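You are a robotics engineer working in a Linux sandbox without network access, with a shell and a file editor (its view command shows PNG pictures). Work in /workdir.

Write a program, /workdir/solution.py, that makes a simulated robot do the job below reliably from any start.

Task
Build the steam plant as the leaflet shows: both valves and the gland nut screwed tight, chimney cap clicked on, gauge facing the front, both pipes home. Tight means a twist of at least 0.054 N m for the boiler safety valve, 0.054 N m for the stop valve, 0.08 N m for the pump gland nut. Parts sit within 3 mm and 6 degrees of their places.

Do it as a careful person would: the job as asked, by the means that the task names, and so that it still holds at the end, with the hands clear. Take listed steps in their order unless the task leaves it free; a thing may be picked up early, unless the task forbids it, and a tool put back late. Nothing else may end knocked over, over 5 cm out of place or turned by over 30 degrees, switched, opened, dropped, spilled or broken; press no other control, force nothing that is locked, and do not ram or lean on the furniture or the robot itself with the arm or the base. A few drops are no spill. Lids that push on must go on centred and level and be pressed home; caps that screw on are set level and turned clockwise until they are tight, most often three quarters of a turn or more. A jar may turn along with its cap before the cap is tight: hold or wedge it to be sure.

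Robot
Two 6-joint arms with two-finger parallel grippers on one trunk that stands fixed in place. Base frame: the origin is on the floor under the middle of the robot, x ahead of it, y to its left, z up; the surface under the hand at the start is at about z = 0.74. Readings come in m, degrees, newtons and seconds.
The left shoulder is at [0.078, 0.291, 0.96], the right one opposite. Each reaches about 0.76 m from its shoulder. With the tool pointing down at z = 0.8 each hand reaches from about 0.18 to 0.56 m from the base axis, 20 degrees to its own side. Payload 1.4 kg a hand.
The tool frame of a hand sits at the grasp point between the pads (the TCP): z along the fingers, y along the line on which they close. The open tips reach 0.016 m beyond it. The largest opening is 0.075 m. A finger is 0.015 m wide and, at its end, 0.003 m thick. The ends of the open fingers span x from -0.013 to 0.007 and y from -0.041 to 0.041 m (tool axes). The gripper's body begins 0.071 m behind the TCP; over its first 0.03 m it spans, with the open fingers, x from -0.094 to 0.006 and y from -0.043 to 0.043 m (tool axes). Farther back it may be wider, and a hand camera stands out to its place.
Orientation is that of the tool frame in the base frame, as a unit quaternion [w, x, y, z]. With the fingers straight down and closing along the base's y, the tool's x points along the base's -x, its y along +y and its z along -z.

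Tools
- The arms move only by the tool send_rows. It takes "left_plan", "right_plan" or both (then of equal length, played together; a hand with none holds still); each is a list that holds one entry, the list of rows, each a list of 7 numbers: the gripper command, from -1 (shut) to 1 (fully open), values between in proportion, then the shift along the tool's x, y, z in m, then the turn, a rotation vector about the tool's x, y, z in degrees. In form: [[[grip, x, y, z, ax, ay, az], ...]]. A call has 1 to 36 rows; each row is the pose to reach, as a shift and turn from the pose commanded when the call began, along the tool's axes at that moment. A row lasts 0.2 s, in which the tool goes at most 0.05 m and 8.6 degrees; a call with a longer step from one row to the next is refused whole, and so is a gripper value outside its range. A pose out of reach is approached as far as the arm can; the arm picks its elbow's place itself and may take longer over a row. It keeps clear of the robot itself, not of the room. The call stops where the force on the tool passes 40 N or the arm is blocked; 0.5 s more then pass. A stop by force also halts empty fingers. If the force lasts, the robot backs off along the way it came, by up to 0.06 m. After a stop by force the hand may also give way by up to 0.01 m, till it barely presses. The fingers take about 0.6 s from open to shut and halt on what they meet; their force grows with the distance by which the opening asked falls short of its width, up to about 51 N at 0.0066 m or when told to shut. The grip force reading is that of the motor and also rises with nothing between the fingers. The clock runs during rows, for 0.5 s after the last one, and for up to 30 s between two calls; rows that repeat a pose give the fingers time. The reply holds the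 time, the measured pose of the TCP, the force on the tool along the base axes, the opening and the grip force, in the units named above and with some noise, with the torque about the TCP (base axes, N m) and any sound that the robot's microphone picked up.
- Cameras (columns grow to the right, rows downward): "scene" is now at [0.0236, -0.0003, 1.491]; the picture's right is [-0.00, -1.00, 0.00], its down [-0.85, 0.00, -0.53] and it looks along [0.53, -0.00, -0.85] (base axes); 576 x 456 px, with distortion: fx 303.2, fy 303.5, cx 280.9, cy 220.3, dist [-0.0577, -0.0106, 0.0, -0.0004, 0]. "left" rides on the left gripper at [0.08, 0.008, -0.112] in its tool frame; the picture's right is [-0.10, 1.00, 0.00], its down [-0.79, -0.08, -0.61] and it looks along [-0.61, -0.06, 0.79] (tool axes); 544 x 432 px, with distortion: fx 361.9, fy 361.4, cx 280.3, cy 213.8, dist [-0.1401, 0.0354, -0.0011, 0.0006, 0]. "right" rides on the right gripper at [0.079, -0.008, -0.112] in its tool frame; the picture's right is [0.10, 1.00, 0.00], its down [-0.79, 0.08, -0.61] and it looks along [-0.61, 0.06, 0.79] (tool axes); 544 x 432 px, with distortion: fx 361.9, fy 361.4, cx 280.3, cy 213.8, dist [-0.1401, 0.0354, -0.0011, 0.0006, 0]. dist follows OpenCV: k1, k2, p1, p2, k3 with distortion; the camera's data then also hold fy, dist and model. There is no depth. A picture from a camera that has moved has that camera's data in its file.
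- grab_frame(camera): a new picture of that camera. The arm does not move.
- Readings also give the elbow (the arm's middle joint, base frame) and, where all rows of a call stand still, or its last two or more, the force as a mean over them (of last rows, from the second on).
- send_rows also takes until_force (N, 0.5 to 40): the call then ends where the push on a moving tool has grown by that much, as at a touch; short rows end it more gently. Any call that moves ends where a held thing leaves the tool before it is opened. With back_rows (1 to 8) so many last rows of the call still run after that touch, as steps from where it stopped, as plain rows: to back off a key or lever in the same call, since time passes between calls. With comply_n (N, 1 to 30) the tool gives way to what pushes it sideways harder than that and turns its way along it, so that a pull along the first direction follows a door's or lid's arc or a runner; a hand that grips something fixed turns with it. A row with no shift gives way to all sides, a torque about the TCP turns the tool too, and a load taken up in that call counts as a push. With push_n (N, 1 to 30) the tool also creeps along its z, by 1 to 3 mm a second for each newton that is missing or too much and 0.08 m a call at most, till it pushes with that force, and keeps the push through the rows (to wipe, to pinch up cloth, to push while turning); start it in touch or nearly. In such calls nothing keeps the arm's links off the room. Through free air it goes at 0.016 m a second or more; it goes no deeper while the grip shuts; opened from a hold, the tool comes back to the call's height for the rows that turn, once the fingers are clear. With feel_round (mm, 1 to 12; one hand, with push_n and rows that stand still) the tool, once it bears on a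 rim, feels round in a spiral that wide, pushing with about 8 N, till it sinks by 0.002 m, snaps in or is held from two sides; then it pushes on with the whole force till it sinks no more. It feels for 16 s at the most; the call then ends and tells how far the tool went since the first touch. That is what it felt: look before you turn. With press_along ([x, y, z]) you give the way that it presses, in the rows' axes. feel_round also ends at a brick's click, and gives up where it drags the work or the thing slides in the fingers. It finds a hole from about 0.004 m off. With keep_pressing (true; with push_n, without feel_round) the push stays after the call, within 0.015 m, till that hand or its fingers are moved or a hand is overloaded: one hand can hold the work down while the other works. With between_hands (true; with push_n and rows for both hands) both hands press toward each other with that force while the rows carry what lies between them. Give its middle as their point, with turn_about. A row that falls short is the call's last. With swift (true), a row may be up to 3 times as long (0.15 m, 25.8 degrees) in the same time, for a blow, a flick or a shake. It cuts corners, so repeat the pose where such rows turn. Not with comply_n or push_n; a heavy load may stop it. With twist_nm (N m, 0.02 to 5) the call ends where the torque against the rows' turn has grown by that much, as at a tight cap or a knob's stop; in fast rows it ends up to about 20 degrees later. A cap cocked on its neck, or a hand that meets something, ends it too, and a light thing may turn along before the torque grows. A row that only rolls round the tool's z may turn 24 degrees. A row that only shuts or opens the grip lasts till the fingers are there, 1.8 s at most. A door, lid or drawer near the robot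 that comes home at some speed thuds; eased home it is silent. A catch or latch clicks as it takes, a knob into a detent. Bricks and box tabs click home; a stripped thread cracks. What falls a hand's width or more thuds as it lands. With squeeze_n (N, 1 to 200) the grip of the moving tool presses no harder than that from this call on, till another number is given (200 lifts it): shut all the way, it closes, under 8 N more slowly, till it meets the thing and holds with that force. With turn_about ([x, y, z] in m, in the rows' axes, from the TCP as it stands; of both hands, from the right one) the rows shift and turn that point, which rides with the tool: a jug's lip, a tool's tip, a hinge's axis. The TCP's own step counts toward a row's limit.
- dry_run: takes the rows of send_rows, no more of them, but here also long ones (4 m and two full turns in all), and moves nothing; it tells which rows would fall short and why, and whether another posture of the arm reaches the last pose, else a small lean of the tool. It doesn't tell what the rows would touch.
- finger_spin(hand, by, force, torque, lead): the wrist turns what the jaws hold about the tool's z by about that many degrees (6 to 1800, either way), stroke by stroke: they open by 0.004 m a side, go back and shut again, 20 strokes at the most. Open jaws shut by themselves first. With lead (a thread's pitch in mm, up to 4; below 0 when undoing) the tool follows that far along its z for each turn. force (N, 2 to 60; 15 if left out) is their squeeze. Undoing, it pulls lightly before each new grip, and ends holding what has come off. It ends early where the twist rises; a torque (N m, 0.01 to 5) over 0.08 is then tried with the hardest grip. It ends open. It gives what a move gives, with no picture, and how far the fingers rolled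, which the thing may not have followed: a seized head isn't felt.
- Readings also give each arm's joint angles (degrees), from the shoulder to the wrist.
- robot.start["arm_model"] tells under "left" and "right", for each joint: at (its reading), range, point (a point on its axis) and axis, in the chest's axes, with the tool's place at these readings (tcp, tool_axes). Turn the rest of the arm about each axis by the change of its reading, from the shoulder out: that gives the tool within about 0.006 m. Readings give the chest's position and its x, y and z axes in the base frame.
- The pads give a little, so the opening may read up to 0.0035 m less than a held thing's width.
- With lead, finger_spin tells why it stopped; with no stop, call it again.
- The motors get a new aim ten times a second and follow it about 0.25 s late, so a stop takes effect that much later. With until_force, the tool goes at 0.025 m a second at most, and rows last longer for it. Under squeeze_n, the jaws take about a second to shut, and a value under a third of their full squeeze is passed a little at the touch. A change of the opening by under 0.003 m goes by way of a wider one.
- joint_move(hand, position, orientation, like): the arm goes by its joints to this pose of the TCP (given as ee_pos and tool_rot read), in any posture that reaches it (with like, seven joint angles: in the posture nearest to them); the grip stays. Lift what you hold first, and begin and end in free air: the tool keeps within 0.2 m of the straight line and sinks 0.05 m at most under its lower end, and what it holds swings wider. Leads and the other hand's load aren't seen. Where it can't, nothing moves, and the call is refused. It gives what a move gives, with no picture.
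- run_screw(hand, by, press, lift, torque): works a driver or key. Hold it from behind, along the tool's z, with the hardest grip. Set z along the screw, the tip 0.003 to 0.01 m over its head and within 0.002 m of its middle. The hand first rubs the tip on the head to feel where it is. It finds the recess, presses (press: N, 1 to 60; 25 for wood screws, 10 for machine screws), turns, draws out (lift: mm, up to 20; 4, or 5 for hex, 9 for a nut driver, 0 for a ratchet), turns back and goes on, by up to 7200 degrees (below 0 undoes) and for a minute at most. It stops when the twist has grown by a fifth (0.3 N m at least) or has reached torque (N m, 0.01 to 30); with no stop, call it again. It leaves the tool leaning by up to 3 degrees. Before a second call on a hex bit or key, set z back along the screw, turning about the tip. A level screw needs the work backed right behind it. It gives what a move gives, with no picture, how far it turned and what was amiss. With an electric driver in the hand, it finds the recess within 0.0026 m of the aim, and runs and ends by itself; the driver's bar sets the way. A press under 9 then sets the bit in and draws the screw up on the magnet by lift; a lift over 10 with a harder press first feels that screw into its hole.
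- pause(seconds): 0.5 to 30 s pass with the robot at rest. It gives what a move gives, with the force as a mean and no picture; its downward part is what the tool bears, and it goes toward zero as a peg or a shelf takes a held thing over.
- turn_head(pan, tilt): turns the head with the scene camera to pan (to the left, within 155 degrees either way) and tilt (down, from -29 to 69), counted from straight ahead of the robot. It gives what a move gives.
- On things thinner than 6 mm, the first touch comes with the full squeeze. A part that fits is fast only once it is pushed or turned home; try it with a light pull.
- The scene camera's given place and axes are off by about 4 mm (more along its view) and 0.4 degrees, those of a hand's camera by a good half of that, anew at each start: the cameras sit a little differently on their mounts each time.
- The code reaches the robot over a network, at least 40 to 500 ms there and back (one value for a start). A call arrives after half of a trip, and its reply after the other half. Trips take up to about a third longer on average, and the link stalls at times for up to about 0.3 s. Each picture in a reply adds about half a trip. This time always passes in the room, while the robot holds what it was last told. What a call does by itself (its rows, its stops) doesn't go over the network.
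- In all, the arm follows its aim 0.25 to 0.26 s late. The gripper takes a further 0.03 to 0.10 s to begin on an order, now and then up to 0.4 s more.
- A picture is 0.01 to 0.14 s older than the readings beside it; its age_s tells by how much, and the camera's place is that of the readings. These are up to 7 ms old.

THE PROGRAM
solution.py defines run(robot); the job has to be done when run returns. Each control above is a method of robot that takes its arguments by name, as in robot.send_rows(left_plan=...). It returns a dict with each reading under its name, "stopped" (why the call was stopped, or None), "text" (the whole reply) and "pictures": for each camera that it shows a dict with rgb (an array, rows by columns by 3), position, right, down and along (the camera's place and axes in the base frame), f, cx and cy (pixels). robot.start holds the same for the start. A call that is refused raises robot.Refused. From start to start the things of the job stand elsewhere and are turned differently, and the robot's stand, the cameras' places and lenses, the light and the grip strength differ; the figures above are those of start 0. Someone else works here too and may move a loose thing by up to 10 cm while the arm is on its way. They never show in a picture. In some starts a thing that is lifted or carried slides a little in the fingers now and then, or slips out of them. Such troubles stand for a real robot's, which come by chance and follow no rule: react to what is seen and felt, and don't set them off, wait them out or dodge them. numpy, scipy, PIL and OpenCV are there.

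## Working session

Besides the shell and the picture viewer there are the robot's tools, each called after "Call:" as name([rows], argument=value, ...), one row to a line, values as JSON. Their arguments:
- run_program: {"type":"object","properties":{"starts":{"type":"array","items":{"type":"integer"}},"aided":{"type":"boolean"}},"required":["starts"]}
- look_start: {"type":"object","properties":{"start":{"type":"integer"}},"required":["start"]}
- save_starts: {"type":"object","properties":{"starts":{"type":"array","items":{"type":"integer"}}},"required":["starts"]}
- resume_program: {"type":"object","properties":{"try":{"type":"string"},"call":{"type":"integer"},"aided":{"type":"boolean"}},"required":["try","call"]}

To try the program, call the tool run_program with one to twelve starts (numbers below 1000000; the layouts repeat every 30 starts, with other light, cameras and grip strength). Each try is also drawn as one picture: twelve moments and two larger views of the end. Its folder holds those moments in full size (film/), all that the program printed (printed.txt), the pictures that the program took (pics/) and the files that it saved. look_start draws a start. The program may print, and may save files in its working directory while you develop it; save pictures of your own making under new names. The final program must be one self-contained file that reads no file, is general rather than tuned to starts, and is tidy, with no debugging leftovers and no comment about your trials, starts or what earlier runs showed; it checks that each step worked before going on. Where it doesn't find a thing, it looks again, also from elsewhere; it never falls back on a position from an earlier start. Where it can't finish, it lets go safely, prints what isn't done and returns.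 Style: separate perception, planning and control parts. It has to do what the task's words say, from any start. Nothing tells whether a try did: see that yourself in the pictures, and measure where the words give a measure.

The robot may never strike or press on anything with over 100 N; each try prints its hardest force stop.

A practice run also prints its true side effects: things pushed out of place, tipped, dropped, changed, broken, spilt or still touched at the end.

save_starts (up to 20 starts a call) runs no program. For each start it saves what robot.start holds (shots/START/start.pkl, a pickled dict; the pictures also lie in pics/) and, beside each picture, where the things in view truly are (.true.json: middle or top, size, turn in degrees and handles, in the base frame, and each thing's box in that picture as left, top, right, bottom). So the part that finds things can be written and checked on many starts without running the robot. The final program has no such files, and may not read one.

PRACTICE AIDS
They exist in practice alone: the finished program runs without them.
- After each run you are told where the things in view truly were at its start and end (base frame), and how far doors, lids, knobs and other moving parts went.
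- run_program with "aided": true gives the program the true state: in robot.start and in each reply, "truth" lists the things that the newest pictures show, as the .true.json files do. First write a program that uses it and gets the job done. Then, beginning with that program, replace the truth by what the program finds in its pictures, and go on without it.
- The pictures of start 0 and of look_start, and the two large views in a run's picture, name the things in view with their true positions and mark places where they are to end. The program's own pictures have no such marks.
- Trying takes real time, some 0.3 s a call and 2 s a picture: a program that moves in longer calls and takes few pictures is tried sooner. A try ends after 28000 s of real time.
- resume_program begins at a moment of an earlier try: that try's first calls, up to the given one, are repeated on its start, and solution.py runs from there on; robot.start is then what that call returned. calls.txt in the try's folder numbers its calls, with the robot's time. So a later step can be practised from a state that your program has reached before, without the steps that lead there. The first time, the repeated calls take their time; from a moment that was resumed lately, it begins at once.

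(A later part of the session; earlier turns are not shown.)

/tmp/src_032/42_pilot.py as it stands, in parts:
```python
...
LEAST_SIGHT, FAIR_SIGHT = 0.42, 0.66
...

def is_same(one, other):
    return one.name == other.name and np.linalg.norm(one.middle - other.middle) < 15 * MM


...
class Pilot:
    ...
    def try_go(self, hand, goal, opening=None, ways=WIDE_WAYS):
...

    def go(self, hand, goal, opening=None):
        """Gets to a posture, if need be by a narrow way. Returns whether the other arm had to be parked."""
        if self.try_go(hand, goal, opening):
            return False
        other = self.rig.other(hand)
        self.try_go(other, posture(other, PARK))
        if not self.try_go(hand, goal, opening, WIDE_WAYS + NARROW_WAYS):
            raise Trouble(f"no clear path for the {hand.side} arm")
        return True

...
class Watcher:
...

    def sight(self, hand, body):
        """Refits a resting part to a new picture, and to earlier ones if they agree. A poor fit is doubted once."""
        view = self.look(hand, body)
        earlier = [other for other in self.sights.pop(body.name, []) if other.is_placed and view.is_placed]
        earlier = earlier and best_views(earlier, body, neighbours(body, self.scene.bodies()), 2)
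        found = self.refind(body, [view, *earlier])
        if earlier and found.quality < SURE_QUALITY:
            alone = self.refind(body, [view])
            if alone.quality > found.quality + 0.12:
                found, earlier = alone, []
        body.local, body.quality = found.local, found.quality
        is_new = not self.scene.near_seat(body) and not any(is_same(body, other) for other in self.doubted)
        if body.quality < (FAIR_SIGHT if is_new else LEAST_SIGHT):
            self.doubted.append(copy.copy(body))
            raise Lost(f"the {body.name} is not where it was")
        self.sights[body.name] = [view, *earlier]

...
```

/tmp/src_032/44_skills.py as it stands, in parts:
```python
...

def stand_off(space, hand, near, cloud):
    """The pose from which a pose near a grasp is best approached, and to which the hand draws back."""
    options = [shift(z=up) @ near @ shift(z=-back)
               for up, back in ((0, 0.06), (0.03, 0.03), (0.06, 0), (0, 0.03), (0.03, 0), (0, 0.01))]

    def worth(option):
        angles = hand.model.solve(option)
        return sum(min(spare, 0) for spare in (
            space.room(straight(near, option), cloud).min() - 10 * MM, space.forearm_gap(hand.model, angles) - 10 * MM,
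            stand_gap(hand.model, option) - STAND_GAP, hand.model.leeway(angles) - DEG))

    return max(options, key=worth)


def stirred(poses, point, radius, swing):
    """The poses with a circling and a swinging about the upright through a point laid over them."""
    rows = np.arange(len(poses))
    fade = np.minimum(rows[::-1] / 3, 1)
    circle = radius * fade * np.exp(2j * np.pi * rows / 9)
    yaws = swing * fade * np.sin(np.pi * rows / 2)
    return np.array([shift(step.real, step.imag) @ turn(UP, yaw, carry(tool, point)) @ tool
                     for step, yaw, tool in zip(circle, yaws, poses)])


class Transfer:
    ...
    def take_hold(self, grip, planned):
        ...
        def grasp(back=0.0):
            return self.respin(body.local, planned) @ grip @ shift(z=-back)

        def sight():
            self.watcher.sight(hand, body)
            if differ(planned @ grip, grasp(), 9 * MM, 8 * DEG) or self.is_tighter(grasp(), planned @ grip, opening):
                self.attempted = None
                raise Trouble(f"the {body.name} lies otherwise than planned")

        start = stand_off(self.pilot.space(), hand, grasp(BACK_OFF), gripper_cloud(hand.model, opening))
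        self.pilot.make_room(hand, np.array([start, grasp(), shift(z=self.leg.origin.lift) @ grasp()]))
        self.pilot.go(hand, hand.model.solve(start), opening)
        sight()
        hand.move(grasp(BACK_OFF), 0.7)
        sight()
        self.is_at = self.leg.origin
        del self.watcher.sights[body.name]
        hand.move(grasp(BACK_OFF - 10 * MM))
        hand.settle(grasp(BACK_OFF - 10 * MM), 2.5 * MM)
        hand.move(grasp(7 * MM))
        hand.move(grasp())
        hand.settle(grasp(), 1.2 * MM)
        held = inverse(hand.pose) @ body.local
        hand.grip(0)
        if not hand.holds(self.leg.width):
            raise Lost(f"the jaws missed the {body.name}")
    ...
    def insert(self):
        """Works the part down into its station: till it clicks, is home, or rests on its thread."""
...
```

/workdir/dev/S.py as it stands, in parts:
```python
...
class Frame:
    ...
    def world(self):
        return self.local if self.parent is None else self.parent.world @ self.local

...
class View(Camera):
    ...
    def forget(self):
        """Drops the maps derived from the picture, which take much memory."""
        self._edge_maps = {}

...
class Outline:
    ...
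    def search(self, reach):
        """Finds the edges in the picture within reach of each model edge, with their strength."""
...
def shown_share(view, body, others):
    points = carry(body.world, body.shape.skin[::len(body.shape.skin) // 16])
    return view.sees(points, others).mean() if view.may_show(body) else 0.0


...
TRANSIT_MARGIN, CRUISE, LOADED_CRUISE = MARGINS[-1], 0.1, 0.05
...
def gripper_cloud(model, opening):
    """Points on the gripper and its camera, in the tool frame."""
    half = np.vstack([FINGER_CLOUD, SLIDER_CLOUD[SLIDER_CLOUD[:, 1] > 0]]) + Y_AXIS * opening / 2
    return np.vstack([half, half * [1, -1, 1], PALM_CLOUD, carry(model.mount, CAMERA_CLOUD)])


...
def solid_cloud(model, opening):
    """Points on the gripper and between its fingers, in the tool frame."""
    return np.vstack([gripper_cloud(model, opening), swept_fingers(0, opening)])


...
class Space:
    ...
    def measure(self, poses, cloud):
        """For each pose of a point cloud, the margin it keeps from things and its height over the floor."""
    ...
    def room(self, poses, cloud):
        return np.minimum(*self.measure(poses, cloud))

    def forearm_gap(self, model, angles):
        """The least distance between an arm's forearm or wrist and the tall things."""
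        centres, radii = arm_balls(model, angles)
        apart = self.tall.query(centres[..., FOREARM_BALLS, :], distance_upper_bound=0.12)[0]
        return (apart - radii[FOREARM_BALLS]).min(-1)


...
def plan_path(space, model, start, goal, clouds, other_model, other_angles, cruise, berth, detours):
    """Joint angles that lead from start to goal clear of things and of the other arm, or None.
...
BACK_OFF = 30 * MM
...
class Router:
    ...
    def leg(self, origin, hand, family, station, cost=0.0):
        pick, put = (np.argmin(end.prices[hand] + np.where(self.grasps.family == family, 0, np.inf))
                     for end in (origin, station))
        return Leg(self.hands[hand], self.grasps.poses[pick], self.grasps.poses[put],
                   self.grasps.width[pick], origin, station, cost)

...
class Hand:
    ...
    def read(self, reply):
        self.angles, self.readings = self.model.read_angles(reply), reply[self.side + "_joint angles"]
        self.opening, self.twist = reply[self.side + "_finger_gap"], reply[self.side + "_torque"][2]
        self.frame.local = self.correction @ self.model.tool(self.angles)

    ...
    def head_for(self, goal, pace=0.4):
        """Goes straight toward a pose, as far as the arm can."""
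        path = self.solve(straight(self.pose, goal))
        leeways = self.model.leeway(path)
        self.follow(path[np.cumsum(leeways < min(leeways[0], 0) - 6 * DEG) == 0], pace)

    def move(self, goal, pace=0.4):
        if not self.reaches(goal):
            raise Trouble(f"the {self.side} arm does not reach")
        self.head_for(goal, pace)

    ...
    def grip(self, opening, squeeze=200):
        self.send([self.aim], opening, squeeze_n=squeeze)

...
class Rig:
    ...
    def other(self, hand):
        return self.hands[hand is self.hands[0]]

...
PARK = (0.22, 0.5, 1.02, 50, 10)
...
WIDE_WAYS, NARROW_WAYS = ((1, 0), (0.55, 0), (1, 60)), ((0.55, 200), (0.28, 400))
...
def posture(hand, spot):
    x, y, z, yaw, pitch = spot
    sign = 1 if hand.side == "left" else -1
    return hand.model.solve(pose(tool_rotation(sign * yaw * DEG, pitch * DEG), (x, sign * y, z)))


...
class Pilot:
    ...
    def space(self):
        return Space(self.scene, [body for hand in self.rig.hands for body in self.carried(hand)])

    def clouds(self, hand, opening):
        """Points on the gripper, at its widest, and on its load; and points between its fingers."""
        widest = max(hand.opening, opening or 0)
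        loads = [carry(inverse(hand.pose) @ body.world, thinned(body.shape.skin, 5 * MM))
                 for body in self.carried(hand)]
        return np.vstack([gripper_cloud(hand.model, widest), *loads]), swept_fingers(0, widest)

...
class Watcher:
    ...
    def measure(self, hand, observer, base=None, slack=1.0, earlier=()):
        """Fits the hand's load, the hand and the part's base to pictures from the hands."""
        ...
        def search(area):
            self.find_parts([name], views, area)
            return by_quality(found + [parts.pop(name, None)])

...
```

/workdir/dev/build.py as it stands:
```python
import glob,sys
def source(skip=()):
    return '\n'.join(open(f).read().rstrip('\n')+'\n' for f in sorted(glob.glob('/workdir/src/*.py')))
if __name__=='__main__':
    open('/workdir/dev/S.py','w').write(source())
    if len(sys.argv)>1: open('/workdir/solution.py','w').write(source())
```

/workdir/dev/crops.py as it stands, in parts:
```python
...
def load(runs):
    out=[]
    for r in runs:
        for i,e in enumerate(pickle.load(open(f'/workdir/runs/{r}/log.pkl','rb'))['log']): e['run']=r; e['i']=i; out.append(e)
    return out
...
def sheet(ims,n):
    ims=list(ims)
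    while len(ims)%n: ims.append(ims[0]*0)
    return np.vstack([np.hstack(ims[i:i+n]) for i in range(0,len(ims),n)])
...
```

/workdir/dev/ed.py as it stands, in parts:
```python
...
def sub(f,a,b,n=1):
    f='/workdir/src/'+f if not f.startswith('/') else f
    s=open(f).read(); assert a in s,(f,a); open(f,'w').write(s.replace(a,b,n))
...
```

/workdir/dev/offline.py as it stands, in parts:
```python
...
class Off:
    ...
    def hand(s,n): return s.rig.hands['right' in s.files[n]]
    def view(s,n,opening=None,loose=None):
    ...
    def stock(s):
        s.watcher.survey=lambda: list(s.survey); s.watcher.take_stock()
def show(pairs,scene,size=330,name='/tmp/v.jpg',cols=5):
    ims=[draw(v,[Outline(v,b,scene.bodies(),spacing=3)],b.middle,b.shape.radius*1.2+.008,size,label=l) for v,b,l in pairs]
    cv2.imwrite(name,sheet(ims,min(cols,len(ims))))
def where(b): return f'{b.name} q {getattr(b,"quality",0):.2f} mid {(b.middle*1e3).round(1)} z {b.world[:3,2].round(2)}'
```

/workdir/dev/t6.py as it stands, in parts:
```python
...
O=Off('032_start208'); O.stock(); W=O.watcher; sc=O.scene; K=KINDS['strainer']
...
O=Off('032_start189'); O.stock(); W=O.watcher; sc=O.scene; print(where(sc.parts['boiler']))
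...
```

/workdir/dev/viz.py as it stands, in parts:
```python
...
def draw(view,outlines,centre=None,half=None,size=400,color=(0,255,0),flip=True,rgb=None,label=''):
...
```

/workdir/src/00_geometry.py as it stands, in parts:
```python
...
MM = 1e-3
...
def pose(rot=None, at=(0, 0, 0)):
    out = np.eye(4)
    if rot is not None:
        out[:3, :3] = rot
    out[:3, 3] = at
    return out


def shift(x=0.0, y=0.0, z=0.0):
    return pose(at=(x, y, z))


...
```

View /tmp/v.jpg

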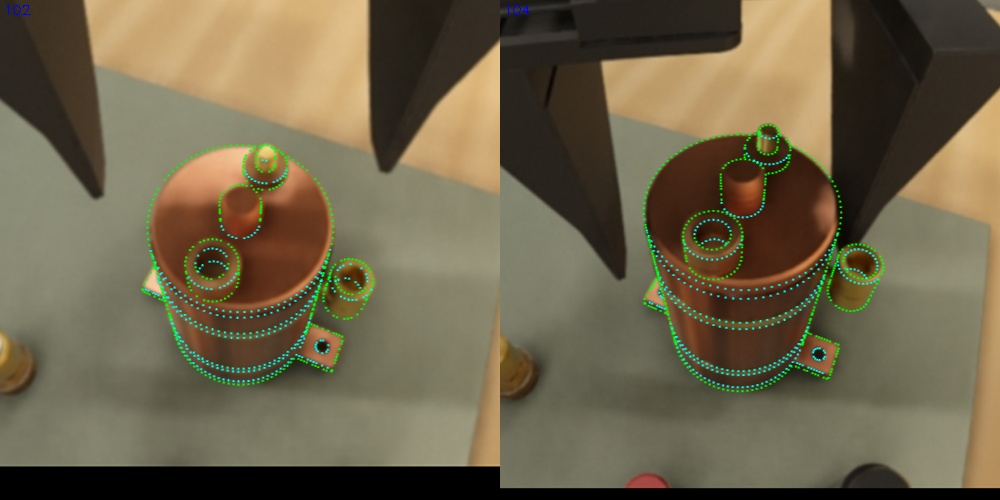

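```bash
cd /workdir && grep -A14 "=== LEG boiler" runs/031_start163/log.txt | cut -c1-150 | head -18; python3 - <<'E'
import glob,re,numpy as np,collections
st=collections.defaultdict(list); second=[]
for f in sorted(glob.glob('/workdir/runs/03[01]_start*/log.txt')+glob.glob('/workdir/runs/029_start*/log.txt')):
    L=open(f).read().split('\n')
    for i,l in enumerate(L):
        m=re.search(r'=== LEG (.*?) (left|right) .*pick (-?\d+)@(-?\d+)',l)
        if not m: continue
        lean,hd=np.radians([float(m[3]),float(m[4])]); z=np.array([np.sin(lean)*np.cos(hd),np.sin(lean)*np.sin(hd),-np.cos(lean)])
        qs=[];ms=[]
        for k in L[i+1:i+22]:
            if '=== LEG' in k or 'TROUBLE' in k: 
                if 'not where' in k and len(qs)==2: second.append((f.split('/')[-2],m[1],qs,k[-60:]))
                break
            s=re.search(r'sight .* q ([\d.-]+) moved \[(.*?)\]',k)
            if s: qs.append((float(s[1]),s[2]))
            t=re.search(r'tcp-part\[(.*?)\]',k)
            if t and len(qs)==2:
                v=np.array(t[1].split(),float); ms.append((-(v@z),np.linalg.norm(v-(v@z)*z)))
        if ms: st[m[1]].append(ms[0])
for n,v in st.items():
    v=np.array(v); print(n,len(v),'back',np.median(v[:,0]).round(1),'lateral pct50/90/max',np.percentile(v[:,1],[50,90,100]).round(1))
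for s in second: print(s)
E
```

```text
[140] === LEG boiler left final pick 3@-128 put 10@-45 width 56 
[141] 15 l gap 68.5 F[-0. -2. 0.] tcp-part[2.5 2.9 89.] 
[142] sight boiler q 0.97 moved [0. 0. -0.] l[0.1 0.7 0.8]
[143] 4 l gap 68.5 F[0. 1. 1.] tcp-part[0.7 0.8 28.5] 
[144] sight boiler q 0.90 moved [0. 0. -0.1] l[-1. 1.4 0.6]
[145] 2 l gap 68.5 F[1. 0. 0.] tcp-part[0.3 0.5 19.1] 
[146] 2 l gap 68.5 F[-1. 0. 1.] tcp-part[-0.5 -0. 6.4] 
[147] 2 l gap 68.5 F[1. 1. -0.] tcp-part[-0.2 -0.3 -0.6] 
[148] 1 l gap 54.3 F[-0. 0. 1.] tcp-part[-0.3 -0.3 -1.8] 
[149] 3 l gap 54.3 F[0. 0. -7.] off[-141.1 275.8 -51.2] rot[-3.3 15.6 144.9] 
[150] 2 l gap 54.3 F[4. 2. -6.] off[-135.6 277.7 -38.6] rot[-4.4 14.5 144.9] 
[151] 5 r gap 75.0 F[1. 1. -2.] 
[152] 30 l gap 54.3 F[-4. 1. -4.] off[-9. -0.9 14.6] rot[-0.3 2. 0.1] 
[154] measure boiler q 0.74 in hand [1.5 0.3 -1.2] [-0. -0. 0.] base [-0.2 -0.1 -0.1 -0.1 0.1 -0.2] [0.78, 0.84] l gap 54.3 F[-4. 1. -4.] off[-9.4 1.5
[155] 2 l gap 54.3 F[-4. 2. -6.] off[-1. -0.7 14.1] rot[-0.1 0. -0.4] 
burner 37 back 19.5 lateral pct50/90/max [1.7 2.8 3.5]
firebox 44 back 19.3 lateral pct50/90/max [1.1 2.4 3.1]
boiler 58 back 19.3 lateral pct50/90/max [1.2 2.3 3.4]
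safety valve 38 back 19.5 lateral pct50/90/max [1.4 2.3 2.8]
stop valve 40 back 19.5 lateral pct50/90/max [1.6 2.3 3.6]
gauge 44 back 19.4 lateral pct50/90/max [1.2 1.9 2.6]
chimney 36 back 19.9 lateral pct50/90/max [1.  2.1 3.2]
cap 33 back 19.7 lateral pct50/90/max [1.6 2.2 3. ]
tank 40 back 19.7 lateral pct50/90/max [1.4 2.6 4.1]
pump 49 back 19.6 lateral pct50/90/max [1.1 2.2 3.6]
strainer 45 back 19.5 lateral pct50/90/max [1.3 2.5 3.2]
gland nut 33 back 19.5 lateral pct50/90/max [ 1.5  3.3 10.8]
lid 33 back 19.6 lateral pct50/90/max [1.5 2.9 3.6]
ram 45 back 19.5 lateral pct50/90/max [1.2 2.3 3.2]
wide pipe 34 back 19.2 lateral pct50/90/max [1.4 2.  2.5]
narrow pipe 37 back 19.6 lateral pct50/90/max [1.5 1.9 3.4]
('029_start101', 'ram', [(0.78, '3.2 -1. -0.7'), (0.63, '-0. 0.1 0.3')], ' TRUE [0.504, -0.28, 0.758] yaw 1.0 tilt 85 z [0.74, 0.776] ')
('029_start101', 'ram', [(0.5, '1. -0.9 0.5'), (0.35, '0. -0.4 -1.8')], ' TRUE [0.504, -0.28, 0.758] yaw 1.0 tilt 85 z [0.74, 0.776] ')
('029_start94', 'tank', [(1.09, '-0.2 0.1 0.1'), (0.48, '0.7 0.1 -0.3')], 'RUE [0.695, -0.251, 0.779] yaw 88.0 tilt 12 z [0.74, 0.817] ')
('029_start97', 'boiler', [(0.81, '0.5 0.3 -1.1'), (0.57, '0.2 -0.3 -0.9')], 'TRUE [0.414, 0.352, 0.799] yaw 55.0 tilt 0 z [0.749, 0.849] ')
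('029_start98', 'gland nut', [(1.18, '-0.1 -0.2 0.1'), (-0.26, '0. -0. -0.')], 'RUE [0.377, 0.001, 0.757] yaw -85.0 tilt 0 z [0.749, 0.765] ')
('029_start98', 'narrow pipe', [(0.44, '-0.4 1.6 0.9'), (0.41, '-0.4 -1. 0.8')], 'RUE [0.391, 0.06, 0.777] yaw -90.0 tilt 18 z [0.752, 0.802] ')
('029_start98', 'narrow pipe', [(0.57, '-1.3 0.5 0.9'), (0.4, '-1.5 0.8 1.2')], 'RUE [0.391, 0.06, 0.777] yaw -90.0 tilt 18 z [0.752, 0.802] ')
('029_start99', 'boiler', [(0.82, '0.1 0.7 -0.7'), (0.6, '-0.2 -0.2 -0.2')], 'TRUE [0.482, 0.337, 0.799] yaw 88.0 tilt 0 z [0.749, 0.849] ')
('029_start99', 'tank', [(1.09, '-0.1 0. -0.1'), (-0.23, '-0. -0. 0.1')], 'RUE [0.489, -0.213, 0.78] yaw -14.0 tilt 0 z [0.749, 0.811] ')
('030_start112', 'firebox', [(0.77, '-0.2 -0.4 0.3'), (0.31, '0.8 -0.8 -5.8')], '[0.443, -0.229, 0.775] yaw -150.0 tilt 180 z [0.749, 0.801] ')
('030_start128', 'stop valve', [(1.11, '-0.1 -0. -0.1'), (-0.25, '-0.2 -0. 0.2')], 'RUE [0.556, 0.343, 0.757] yaw 66.0 tilt 87 z [0.745, 0.769] ')
('030_start94', 'lid', [(0.82, '-0.2 0.1 -0.7'), (0.65, '-1.3 -0.3 4.2')], 'RUE [0.362, -0.185, 0.754] yaw 70.0 tilt 3 z [0.739, 0.769] ')
('030_start97', 'boiler', [(0.78, '0.1 0.1 -0.2'), (0.64, '0. 0. -0.2')], 'TRUE [0.414, 0.352, 0.799] yaw 55.0 tilt 0 z [0.749, 0.849] ')
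('030_start97', 'boiler', [(0.89, '-0.6 0.8 -0.8'), (0.23, '-0.4 -5.3 0.9')], 'TRUE [0.349, 0.338, 0.799] yaw 90.0 tilt 0 z [0.749, 0.849] ')
('030_start97', 'boiler', [(1.04, '0.8 -1.2 -0.7'), (0.25, '0. 0. -0.2')], 'UE [0.347, 0.316, 0.799] yaw -149.0 tilt 0 z [0.749, 0.849] ')
('030_start97', 'boiler', [(0.94, '-0.7 0.2 -1.4'), (0.34, '4.3 7. 0.3')], 'UE [0.346, 0.317, 0.799] yaw -151.0 tilt 0 z [0.749, 0.849] ')
('031_start152', 'stop valve', [(1.14, '-0. 0. -0.1'), (-0.26, '-0.1 -0. 0.1')], 'UE [0.563, 0.321, 0.757] yaw -46.0 tilt 87 z [0.745, 0.769] ')
('031_start152', 'strainer', [(0.73, '0.1 -0.3 -0.2'), (0.58, '0.3 0.2 -0.4')], 'TRUE [0.309, -0.136, 0.762] yaw -9.0 tilt 0 z [0.74, 0.784] ')
('031_start156', 'stop valve', [(1.12, '0.3 0.3 -0.2'), (-0.13, '14.4 4.8 0.9')], 'UE [0.583, 0.251, 0.757] yaw -66.0 tilt 87 z [0.745, 0.768] ')
('031_start171', 'tank', [(1.14, '0.3 1.1 2.1'), (0.11, '-8.6 19.8 -0.')], ' TRUE [0.393, 0.334, 0.78] yaw 37.0 tilt 0 z [0.749, 0.811] ')
('031_start171', 'strainer', [(0.74, '1.6 0.8 -1.3'), (0.65, '0.1 -0.2 -0.2')], 'UE [0.357, -0.148, 0.771] yaw -49.0 tilt 0 z [0.749, 0.793] ')
```

```bash
cd /workdir && cat >> dev/t6.py <<'E'
h.opening=.0685; P=W.pilot; sp=P.space(); ot=O.rig.other(h); ot.angles=posture(ot,PARK)
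cl=P.clouds(h,None)
for berth,det in WIDE_WAYS+NARROW_WAYS:
    print(berth,det,plan_path(sp,h.model,h.angles,posture(h,PARK),cl,ot.model,ot.angles,CRUISE,berth,det) is not None)
ups=np.array([shift(z=u*MM)@h.pose for u in range(0,70,5)])
print([sp.measure(ups,c)[0]*1e3 for c in cl])
print(h.pose, sp.forearm_gap(h.model,h.angles))
E
sed -i '2,11s/^/#/; s/^#def sight/def sight/; s/^#    /    /' dev/t6.py; sed -i "s/^#O=Off('032_start189')/O=Off('032_start189')/" dev/t6.py; head -16 dev/t6.py; dev/py t6.py
```

```text
from offline import *
#O=Off('032_start208'); O.stock(); W=O.watcher; sc=O.scene; K=KINDS['strainer']
def sight(n,op,name):
    b=sc.parts[name]; W.look=lambda h,loose=None: O.view(n,op,loose)
    try: W.sight(O.hand(n),b)
    except Lost as e: print(e)
    print(n,O.views[n].is_placed,where(b))
#sight(43,.03,'strainer')
#W.look_around=lambda b: [O.view(n,.075) for n in (45,47,50,52,55)]
#W.find_again(K); print(where(sc.parts['strainer']))
#for n in 57,59,61: sight(n,.03,'strainer')
O=Off('032_start189'); O.stock(); W=O.watcher; sc=O.scene; print(where(sc.parts['boiler']))
for k in 'burner','firebox': sc.attach(KINDS[k])
for n in 102,104: sight(n,.068,'boiler')
b=sc.parts['boiler']; h=O.hand(104); print(h.angles/DEG,h.model.leeway(h.angles)/DEG,h.model.low/DEG,h.model.high/DEG)
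for n in 102,104:
boiler q 1.02 mid [478.9 336.5 799.6] z [ 0. -0.  1.]
102 True boiler q 0.87 mid [478.8 336.4 799.7] z [-0. -0.  1.]
the boiler is not where it was
104 True boiler q 0.64 mid [478.4 336.1 800.3] z [-0. -0.  1.]
[  9.44  37.58   0.13 -35.91  -1.38 108.52] 9.484078348373929 [-173.    -88.    -60.24 -178.    -88.   -118.  ] [148. 118.  85.  -2.  88. 118.]
0.6073758443372417 1.3528421617412183
0.5519224332113165 0.3615212884167629
(array([0.]), array([0.06])) (array([0.]), array([0.06]))
(array([0.]), array([0.06])) (array([0.]), array([0.06]))
9.708992400122
9.692280711575338
9.483193564167012
1 0 False
0.55 0 False
1 60 False
0.55 200 False
0.28 400 False
[array([ 3.,  3.,  3.,  3.,  3.,  3.,  3.,  6., 12., 12., 12., 21., 21., 21.]), array([ 0.,  0.,  0.,  0.,  0.,  0.,  0.,  0.,  0.,  6.,  6., 12., 21., 21.])]
[[ 0.47 -0.88  0.    0.48]
 [-0.88 -0.47  0.    0.32]
 [-0.   -0.   -1.    0.83]
 [ 0.    0.    0.    1.  ]] inf
```

```bash
cd /workdir && python3 - <<'E'
import sys; sys.path.insert(0,'dev')
from ed import *
src=open('src/44_skills.py').read()
i=src.index('def stand_off'); j=src.index('def stirred'); so=src[i:j]
sub('44_skills.py',so,'')
sub('42_pilot.py','def is_same(one, other):',so+'def is_same(one, other):')
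sub('42_pilot.py','''        other = self.rig.other(hand)
        self.try_go(other, posture(other, PARK))
''','''        other = self.rig.other(hand)
        self.work_free(other)
        self.work_free(hand, opening)
        self.try_go(other, posture(other, PARK))
''')
sub('42_pilot.py','''    def go(self, hand, goal, opening=None):''','''    def work_free(self, hand, opening=None):
        """Draws an empty hand back from what it is about to touch, and narrows its jaws to an opening."""
        def is_free():
            return hand.load or self.space().room(hand.pose[None], solid_cloud(hand.model, hand.opening))[0] > 2 * MM

        if not is_free():
            hand.head_for(stand_off(self.space(), hand, hand.pose, gripper_cloud(hand.model, hand.opening)))
        if opening is not None and opening < hand.opening and is_free():
            hand.grip(opening)

    def go(self, hand, goal, opening=None):''')
sub('42_pilot.py','''    def sight(self, hand, body):
        """Refits a resting part to a new picture, and to earlier ones if they agree. A poor fit is doubted once."""''','''    def sight(self, hand, body, is_shaded=False):
        """Refits a resting part to a new picture, and to earlier ones if they agree.

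        A poor fit is doubted once, unless the hand is so near that it shades the part."""''')
sub('42_pilot.py','''(FAIR_SIGHT if is_new else LEAST_SIGHT)''','''(FAIR_SIGHT if is_new and not is_shaded else LEAST_SIGHT)''')
sub('44_skills.py','''        def sight():
            self.watcher.sight(hand, body)''','''        def sight(is_near):
            self.watcher.sight(hand, body, is_near)''')
sub('44_skills.py','''        sight()
        hand.move(grasp(BACK_OFF), 0.7)
        sight()
        self.is_at = self.leg.origin
''','''        sight(False)
        self.is_at = self.leg.origin
        hand.move(grasp(BACK_OFF), 0.7)
        sight(True)
''')
E
sed -n 110,193p src/10_shape.py; grep -l "strainer" runs/03[01]_start*/log.txt | while read f; do grep -h "TROUBLE.*strainer\|FOUND strainer" $f | grep "tilt [89]" | head -2 | sed "s|^|$(echo $f | cut -d/ -f2) |" | cut -c1-190; done
```

```text
        run = end - start
        points = start + np.outer(midpoints(np.linalg.norm(run) * MM, self.edge_step * 0.7), run)
        for side in (0.5, -0.5):
            self._add_edge((points + side * width * cross(normal, unit(run))) * MM, unit(run), normal, normal, 1.0)
        return self

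    def _add_edge(self, points, tangent, before, after, crease):
        columns = [np.broadcast_to(v, points.shape) for v in (points, tangent, before, after)]
        self._edges.append(np.c_[np.hstack(columns), np.full(len(points), crease)])

    def _add_skin(self, points, normal, material):
        self._skin.append(np.c_[points, np.broadcast_to(normal, points.shape),
                                np.full(len(points), material)])

    def done(self):
        self.cones = np.array(self._cones).reshape(-1, 9)
        self.limbs = np.array(self._limbs).reshape(-1, 9)
        self.edges = np.vstack(self._edges)
        skin = np.vstack(self._skin)
        self.skin, self.skin_normal, self.material = skin[:, :3], skin[:, 3:6], skin[:, 6].astype(int)
        every = np.vstack([self.skin, self.edges[:, :3]])
        hull = ConvexHull(every)
        self.hull, self.planes = every[hull.vertices], np.unique(hull.equations.round(3), axis=0)
        self.low, self.high = every.min(0), every.max(0)
        self.middle = (self.low + self.high) / 2
        self.radius = np.linalg.norm(every - self.middle, axis=1).max()
        return self

    def outline(self, eye):
        """Edges that face an eye: points, tangents, outward normals, weights, silhouette flags."""
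        points, tangent = self.edges[:, :3], self.edges[:, 3:6]
        before, after = self.edges[:, 6:9], self.edges[:, 9:12]
        sight = eye - points
        front_a, front_b = dot(before, sight) > 0, dot(after, sight) > 0
        rim = front_a ^ front_b
        weight = np.where(rim, 1.0, self.edges[:, 12] * front_a)
        groups = [(points, tangent, unit(before + after), weight, rim)]
        if len(self.limbs):
            centre, axis = self.limbs[:, :3], self.limbs[:, 3:6]
            radius, nr, nz = self.limbs[:, 6:].T
            height = dot(eye - centre, axis)
            flat = eye - centre - axis * height[:, None]
            cosine = (nr * radius - nz * height) / (nr * np.linalg.norm(flat, axis=1) + 1e-9)
            sine = np.sqrt(np.maximum(1 - cosine ** 2, 0))
            flat = unit(flat)
            for side in (1, -1):
                out = flat * cosine[:, None] + cross(axis, flat) * (side * sine)[:, None]
                groups.append((centre + out * radius[:, None],
                               axis * nr[:, None] - out * nz[:, None],
                               out * nr[:, None] + axis * nz[:, None],
                               1.0 * (sine > 0.05), np.ones(len(sine), bool)))
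        return [np.concatenate(column) for column in zip(*groups)]

    def hides(self, points, eye):
        """Which of the points the solid hides from an eye (all in its own frame)."""
        hidden = np.zeros(len(points), bool)
        ray = points - eye
        reach = np.clip(ray @ (self.middle - eye) / dot(ray, ray), 0, 1)
        near = np.linalg.norm(eye + ray * reach[:, None] - self.middle, axis=1) < self.radius
        if not near.any():
            return hidden
        ray = ray[near]
        hit = np.zeros(len(ray), bool)
        for planes, _ in self.blocks:
            rate = ray @ planes[:, :3].T
            when = -(planes[:, :3] @ eye + planes[:, 3]) / np.where(abs(rate) < 1e-12, 1e-12, rate)
            enter = np.where(rate < 0, when, 0).max(1)
            hit |= enter < np.where(rate >= 0, when, 1).min(1).clip(max=1)
        if len(self.cones):
            offset, axis = eye - self.cones[:, :3], self.cones[:, 3:6]
            length, r0, r1 = self.cones[:, 6:].T
            slope, z0, rise = (r1 - r0) / length, dot(offset, axis), ray @ axis.T
            r = r0 + slope * z0
            a = dot(ray, ray)[:, None] - rise ** 2 * (1 + slope ** 2)
            b = ray @ offset.T - rise * (z0 + r * slope)
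            square = b * b - a * (dot(offset, offset) - z0 ** 2 - r ** 2)
            root = np.sqrt(np.maximum(square, 0))
            for sign in (1, -1):
                when = (sign * root - b) / np.where(abs(a) < 1e-15, 1e-15, a)
                share = (z0 + rise * when) / length
                hit |= ((square > 0) & (when > 0) & (when < 1) & (share >= 0) & (share <= 1)).any(1)
        hidden[near] = hit
        return hidden

030_start118 [40] TROUBLE the strainer is not where it was TRUE [0.611, 0.088, 0.749] yaw -87.0 tilt 90 z [0.737, 0.761] 
030_start118 [53] FOUND strainer [611.46 83.34 748.61] q 0.76 TRUE [0.611, 0.088, 0.749] yaw -87.0 tilt 90 z [0.737, 0.761] 
030_start148 [40] TROUBLE the strainer is not where it was TRUE [0.611, 0.088, 0.749] yaw -87.0 tilt 90 z [0.737, 0.761] 
030_start148 [53] FOUND strainer [609.99 89.99 748.81] q 0.77 TRUE [0.611, 0.088, 0.749] yaw -87.0 tilt 90 z [0.737, 0.761] 
031_start151 [745] TROUBLE the strainer is not where it was TRUE [0.402, 0.087, 0.758] yaw 150.0 tilt 90 z [0.745, 0.77] 
031_start151 [791] FOUND strainer [398.88 90.34 757.45] q 0.62 TRUE [0.402, 0.087, 0.758] yaw 150.0 tilt 90 z [0.745, 0.77] 
031_start171 [572] TROUBLE the strainer lies otherwise than planned TRUE [0.308, 0.003, 0.749] yaw -91.0 tilt 90 z [0.739, 0.759] 
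031_start171 [594] TROUBLE the strainer is not where it was TRUE [0.424, 0.449, 0.758] yaw -60.0 tilt 90 z [0.747, 0.769] 
```

Call:
save_starts(starts=[118,151,171,148,180,183,184,187,188,191,202,203,204,209])

```text
shots/118: start.pkl, pics/000_scene.true.json, pics/000_right.true.json, pics/000_left.true.json
shots/151: start.pkl, pics/000_scene.true.json, pics/000_right.true.json, pics/000_left.true.json
shots/171: start.pkl, pics/000_scene.true.json, pics/000_right.true.json, pics/000_left.true.json
shots/148: start.pkl, pics/000_scene.true.json, pics/000_right.true.json, pics/000_left.true.json
shots/180: start.pkl, pics/000_scene.true.json, pics/000_right.true.json, pics/000_left.true.json
shots/183: start.pkl, pics/000_scene.true.json, pics/000_right.true.json, pics/000_left.true.json
shots/184: start.pkl, pics/000_scene.true.json, pics/000_right.true.json, pics/000_left.true.json
shots/187: start.pkl, pics/000_scene.true.json, pics/000_right.true.json, pics/000_left.true.json
shots/188: start.pkl, pics/000_scene.true.json, pics/000_right.true.json, pics/000_left.true.json
shots/191: start.pkl, pics/000_scene.true.json, pics/000_right.true.json, pics/000_left.true.json
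shots/202: start.pkl, pics/000_scene.true.json, pics/000_right.true.json, pics/000_left.true.json
shots/203: start.pkl, pics/000_scene.true.json, pics/000_right.true.json, pics/000_left.true.json
shots/204: start.pkl, pics/000_scene.true.json, pics/000_right.true.json, pics/000_left.true.json
shots/209: start.pkl, pics/000_scene.true.json, pics/000_right.true.json, pics/000_left.true.json
```

```bash
cd /workdir && python3 dev/build.py && for r in 030_start118 030_start148 031_start151 031_start171; do echo $r; grep -n "sight strainer\|LEG strainer\|measure strainer" runs/$r/log.txt | cut -d: -f2 | cut -c1-75 | head -12 | tr '\n' ';'; echo; done
cat > dev/t7.py <<'E'
from offline import *
sets={}
for run,last,extra in ('032_start208',61,()),('030_start118',60,()),('030_start148',60,()),('031_start151',0,range(740,800)),('031_start171',0,range(565,580)):
    O=Off(run); O.stock(); sc=O.scene; b=sc.parts['strainer']
    vs={n:O.views[n] for n in O.views}
    for n in O.files:
        if (max(vs)<n<=last or n in extra) and 'scene' not in O.files[n]: vs[n]=O.view(n,.03)
    vs={n:v for n,v in vs.items() if v.is_placed and shown_share(v,b,[])>.6 and np.linalg.norm(v.world[:3,3]-b.middle)<.4}
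    for v in vs.values(): v.learn=None; v.forget()
    print(run,where(b),list(vs)); sets[run]=(sc,vs)
pickle.dump(sets,open('/tmp/strainers.pkl','wb'))
show([(v,sc.parts['strainer'],f'{r[-3:]} {n}') for r,(sc,vs) in sets.items() for n,v in list(vs.items())[-6:]],sc,220,cols=6)
E
dev/py t7.py
```

```text
030_start118
[38] === LEG strainer left [0.43 0.43 0.75] pick 40@3 put 50@-75 width 18 ;[40] sight strainer q 0.61 moved [4.8 0.4 -0.1] l[0.2 -0.5 0.8];[53] === LEG strainer left [0.36 -0.15 0.76] pick 39@2 put 40@-60 width 18 ;[55] sight strainer q 0.65 moved [2.7 0.1 1.2] l[0.1 -0.4 0.5];[57] sight strainer q 0.73 moved [-1.7 0.1 1.1] l[-0.5 -0.5 -0.];[65] === LEG strainer left [0.37 -0.15 0.76] pick 41@2 put 50@-90 width 18 ;[67] sight strainer q 0.65 moved [-0.7 0. 0.6] l[0.4 0.8 -0.4];[69] sight strainer q 0.58 moved [0.2 0.1 -0.1] l[-0.3 -1.3 1.1];[126] === LEG strainer left [0.36 -0.15 0.76] pick 42@-10 put 40@-60 width ;[128] sight strainer q 0.60 moved [-0.2 0.3 -0.1] l[0. -1.2 -0.1];[140] === LEG strainer left [0.36 -0.15 0.76] pick 40@-10 put 40@-60 width ;[142] sight strainer q 0.71 moved [0.2 -0. 0.] l[-0.3 -1.3 0.6];
030_start148
[38] === LEG strainer left [0.3 0.37 0.75] pick 40@4 put 50@75 width 18 ;[40] sight strainer q 0.60 moved [4.7 0.1 0.] l[0.3 -0.2 0.7];[53] === LEG strainer left [0.36 -0.13 0.76] pick 39@3 put 40@-60 width 18 ;[55] sight strainer q 0.84 moved [0.1 -0. 0.] l[0. -0.3 -0.2];[58] sight strainer q 0.68 moved [0. 0.1 0.2] l[0.6 0.8 0.6];[67] measure strainer q 0.66 in hand [0.7 -0.5 -1.] [0.5 -0. 0.3] base l ga;[456] === LEG strainer right [0.3 0.3 0.75] pick 31@120 put 60@60 width 18 ;[458] sight strainer q 0.78 moved [2.6 6.8 -1.2] r[0.9 0.6 0.2];[460] sight strainer q 0.75 moved [-0.1 0.1 -0.4] r[-0.2 -1.5 -0.2];[470] measure strainer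 q 0.76 in hand [0.4 -0.3 -0.8] [0.3 -1.5 -0.1] base ;[475] === LEG strainer left final pick 10@-4 put 10@-15 width 18 ;[478] sight strainer q 0.79 moved [-0.6 0.2 -0.7] l[-0.4 0.4 -0.];
031_start151
[719] === LEG strainer right [0.41 0.11 0.76] pick 10@1 put 10@60 width 18 ;[721] sight strainer q 0.74 moved [0.1 0.1 0.5] r[-0.3 -0.2 -0.6];[723] sight strainer q 0.74 moved [-0. -0.1 -0.2] r[0.4 -0.3 -0.1];[736] measure strainer q 0.60 in hand [-1.2 -0.3 -0.3] [0.2 0.8 -0.1] base ;[742] === LEG strainer left [0.4 -0.31 0.75] pick 29@60 put 60@-60 width 18;[745] sight strainer q 0.57 moved [1.7 -4.4 -0.2] l[1. 0.6 0.3];[791] === LEG strainer right [0.4 -0.31 0.75] pick 41@61 put 50@90 width 18;[793] sight strainer q 0.33 moved [-0.1 0.1 0.4] r[0.2 -0.5 -0.5];[871] === LEG strainer left [0.4 0.09 0.75] pick 33@36 put 60@45 width 18 ;[873] sight strainer q 0.55 moved [3.7 -2.1 0.5] l[0.5 1.8 -0.7];[950] === LEG strainer left [0.4 -0.31 0.75] pick 31@60 put 60@-60 width 18;[952] sight strainer q 0.77 moved [0.1 0.1 -0.] l[0.4 0.2 0.];
031_start171
[569] === LEG strainer left [0.35 0.37 0.76] pick 1@-0 put 0@-107 width 18 ;[572] sight strainer q 0.84 moved [-4.8 0.1 0.4] l[1.7 0.4 0.4];[572] === LEG strainer left [0.45 0.46 0.76] pick 1@-1 put 0@120 width 18 ;[574] sight strainer q 0.88 moved [0. -0. -0.2] l[1.2 0.6 -0.2];[576] sight strainer q 0.83 moved [0.1 -0. -0.2] l[0.5 0.1 0.9];[586] measure strainer q 0.68 in hand [0.3 -0.1 -0.9] [0.1 0.4 -0.4] base l;[591] === LEG strainer left [0.36 0.31 0.75] pick 40@30 put 50@-105 width 1;[594] sight strainer q 0.43 moved [-1.4 1.8 -0.] l[0.1 -0.2 0.3];[636] === LEG strainer left [0.36 0.31 0.75] pick 50@29 put 40@-120 width 1;[638] sight strainer q 0.39 moved [0.1 -0. 0.] l[0.4 0.1 0.8];[686] === LEG strainer left [0.45 0.38 0.76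] pick 0@-151 put 0@90 width 18 ;[688] sight strainer q 0.70 moved [0.4 -0.2 -0.3] l[0.1 0.2 1.];
032_start208 strainer q 0.78 mid [602.6  83.1 748.8] z [-1.   -0.05  0.  ] [43, 47, 50, 52, 57, 59, 61]
030_start118 strainer q 0.86 mid [607.2  83.4 749. ] z [-1.   -0.06 -0.  ] [40, 44, 47, 50, 55]
030_start148 strainer q 0.84 mid [605.8  90.  748.9] z [-1.   -0.07  0.  ] [40, 44, 47, 50]
031_start151 strainer q 0.87 mid [ 360.  -295.4  748.8] z [1.   0.03 0.02] [21, 23, 29, 774, 776, 782]
031_start171 strainer q 0.90 mid [314.7   3.3 748.6] z [ 1.   -0.02  0.  ] [569, 572, 574, 576]
```

View /tmp/v.jpg

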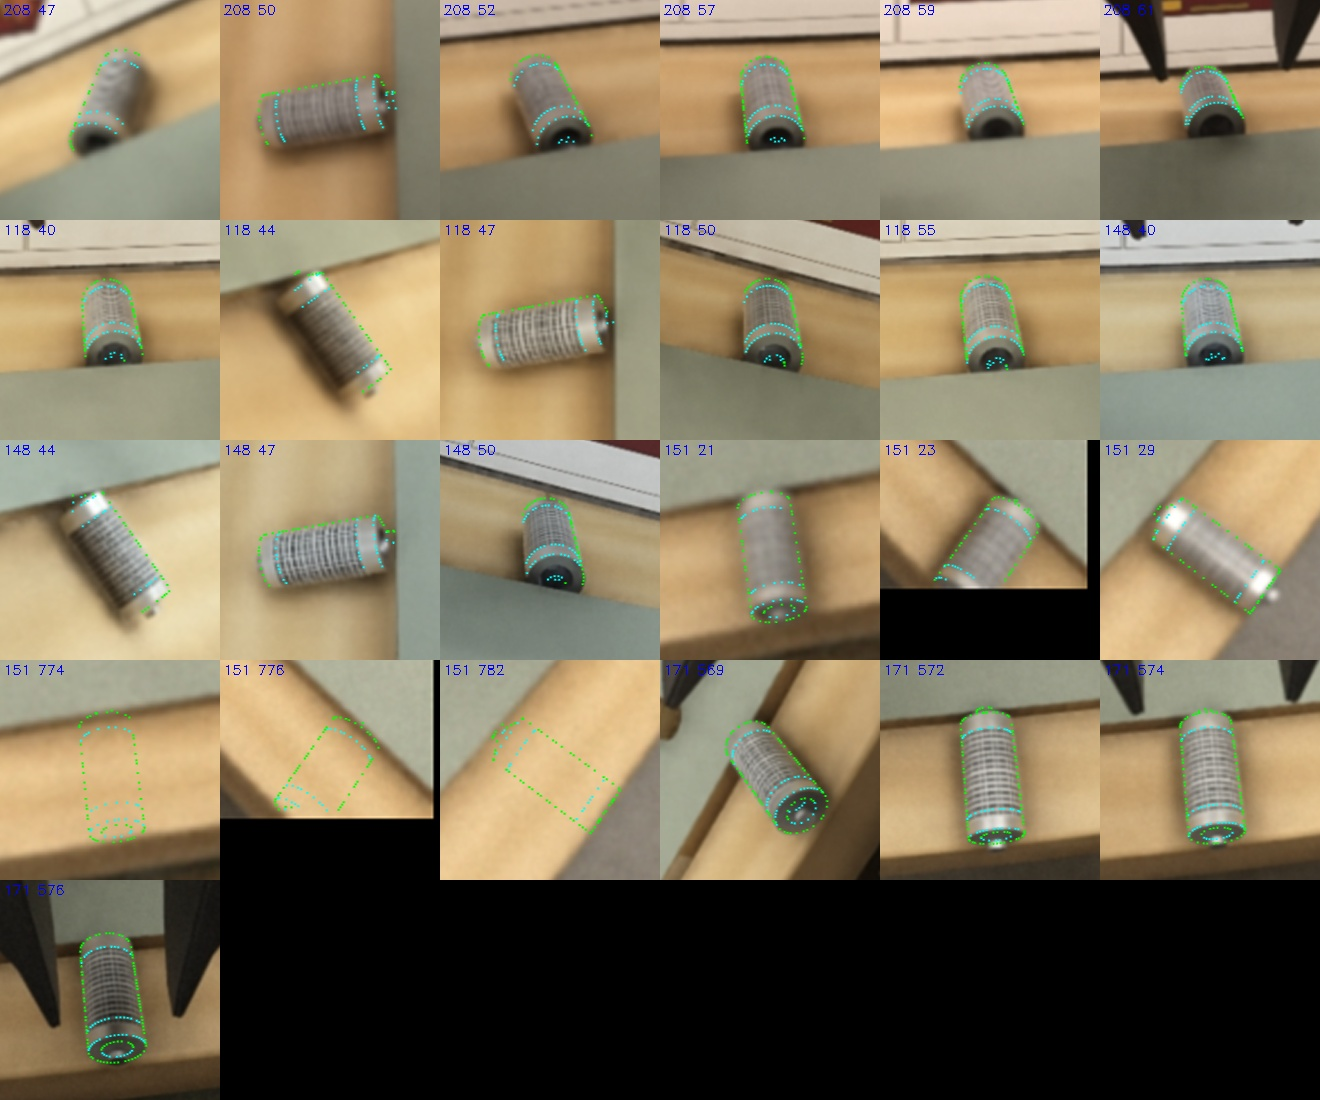

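```bash
cd /workdir && cat > dev/t8.py <<'E'
from offline import *
sets=pickle.load(open('/tmp/strainers.pkl','rb')); ims=[]
for r,ns in ('030_start118',(44,47,55)),('030_start148',(44,47)),('031_start151',(29,)),('031_start171',(569,572,574,576)):
    sc,vs=sets[r]; b=sc.parts['strainer']
    for n in ns: ims.append(draw(vs[n],[],b.middle,.032,360,label=f'{r[-3:]} {n}'))
cv2.imwrite('/tmp/v.jpg',sheet(ims,5))
E
dev/py t8.py; ls runs/031_start16[3-9]/m/*strainer*.jpg | head -20; cat dev/tune.py | head -50
```

```text
runs/031_start163/m/506_strainer.jpg
runs/031_start164/m/575_strainer.jpg
runs/031_start165/m/826_strainer.jpg
runs/031_start165/m/869_strainer.jpg
runs/031_start166/m/522_strainer.jpg
runs/031_start167/m/606_strainer.jpg
runs/031_start168/m/653_strainer.jpg
runs/031_start169/m/624_strainer.jpg
"""bundle adjustment of shape parameters; rewrites defaults in src"""
from reg import *
import inspect,re,sys
FIX={'board':['top'],'lid':['plug']}
def defaults(n): return {k:p.default for k,p in inspect.signature(getattr(S,n+'_shape')).parameters.items() if p.default is not inspect._empty}
def perturbed(n,P,k,base,*a):
    for d in(1e-3,-1e-3,3e-3):
        s=getattr(S,n+'_shape')(*a,**{**P,k:P[k]+d})
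        if len(s.limbs)==len(base.limbs):
            j=cKDTree(np.c_[s.edges[:,:3],abs(s.edges[:,3:6])*1e-3,(s.edges[:,6:9]+s.edges[:,9:12])*1e-3]).query(np.c_[base.edges[:,:3],abs(base.edges[:,3:6])*1e-3,(base.edges[:,6:9]+base.edges[:,9:12])*1e-3])
            if j[0].max()<2e-5: s.edges=s.edges[j[1]]; return s,d
    return None
def write(n,P):
    for f in('12_parts','14_hand_shape'):
        p=f'/workdir/src/{f}.py'; s=open(p).read()
        if f'def {n}_shape(' not in s: continue
        a=s.index(f'def {n}_shape('); b=s.index('):\n',a); h=s[a:b]
        for k,v in P.items(): h=re.sub(rf'(?<![a-z_]){k}=-?[0-9.]+',f'{k}={round(float(v),1):g}',h)
        open(p,'w').write(s[:a]+h+s[b:])
if __name__=='__main__':
    names=list(NAMES.values())+['bedplate','holder','board','cup']
    P={n:defaults(n) for n in names}; P0={n:dict(P[n]) for n in names}
    keys=[(n,k) for n in names for k in P[n] if k not in FIX.get(n,[])]; KI={k:i for i,k in enumerate(keys)}
    runs=sys.argv[2:]; SH=shapes(); data=[]; inst={}
    for run in runs:
        L=load([run]); G=pickle.load(open(f'/workdir/runs/{run}/reg.pkl','rb'))
        for i,g in G.items():
            if g[2]<0.45 or (L[i]['tag']=='step' and i%6): continue
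            B=[]
            for b in scene(L[i],L[0],SH):
                key=(run,b.name,tuple(b.local.round(4).ravel()))
                if key not in inst:
                    inst[key]=b; b.loosen(information([.35*MM,.35*MM,.2*MM],[.15*DEG,.15*DEG,.6*DEG]) if b.name not in('board','bedplate','holder','cup') else information([.5*MM,.5*MM,.01*MM],.01*DEG) if b.name[0]=='b' else information([2*MM,2*MM,.05*MM],.01*DEG))
                    if b.local[2,2]<.99: b.loosen(information(.4*MM,2*DEG))
                    pass; b.slot=len(keys)+6*(len(inst)-1)
                B.append(inst[key])
            data.append([L[i],g[0],B])
    N=len(keys)+6*len(inst); print(len(data),N)
    for spread in eval(sys.argv[1]):
        for n in names: SH[n]=getattr(S,n+'_shape')(**P[n])
        for b in inst.values(): b.shape=SH[b.name]
        PS={(n,k):perturbed(n,P[n],k,SH[n]) for n,k in keys}
        H=np.zeros((N,N)); g=np.zeros(N); sup=[]
        for d in data:
            e,C,B=d; v=hand_view(e,SH); v.loosen(information(8*MM,3*DEG)); v.local=C
            O,_=fit([(v,b) for b in B],[v],B,spreads=(max(spread,1.2),spread),rounds=2); d[1]=v.local
            Hc=v.info.copy(); gc=np.zeros(6); W=np.zeros((N,6))
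            for (_,b),o in O.items():
                if len(o)<5: continue
                m,w=o.match(spread); gr=o.gradient(); X=carry(b.world,o.points); w=w/EDGE_NOISE**2
```

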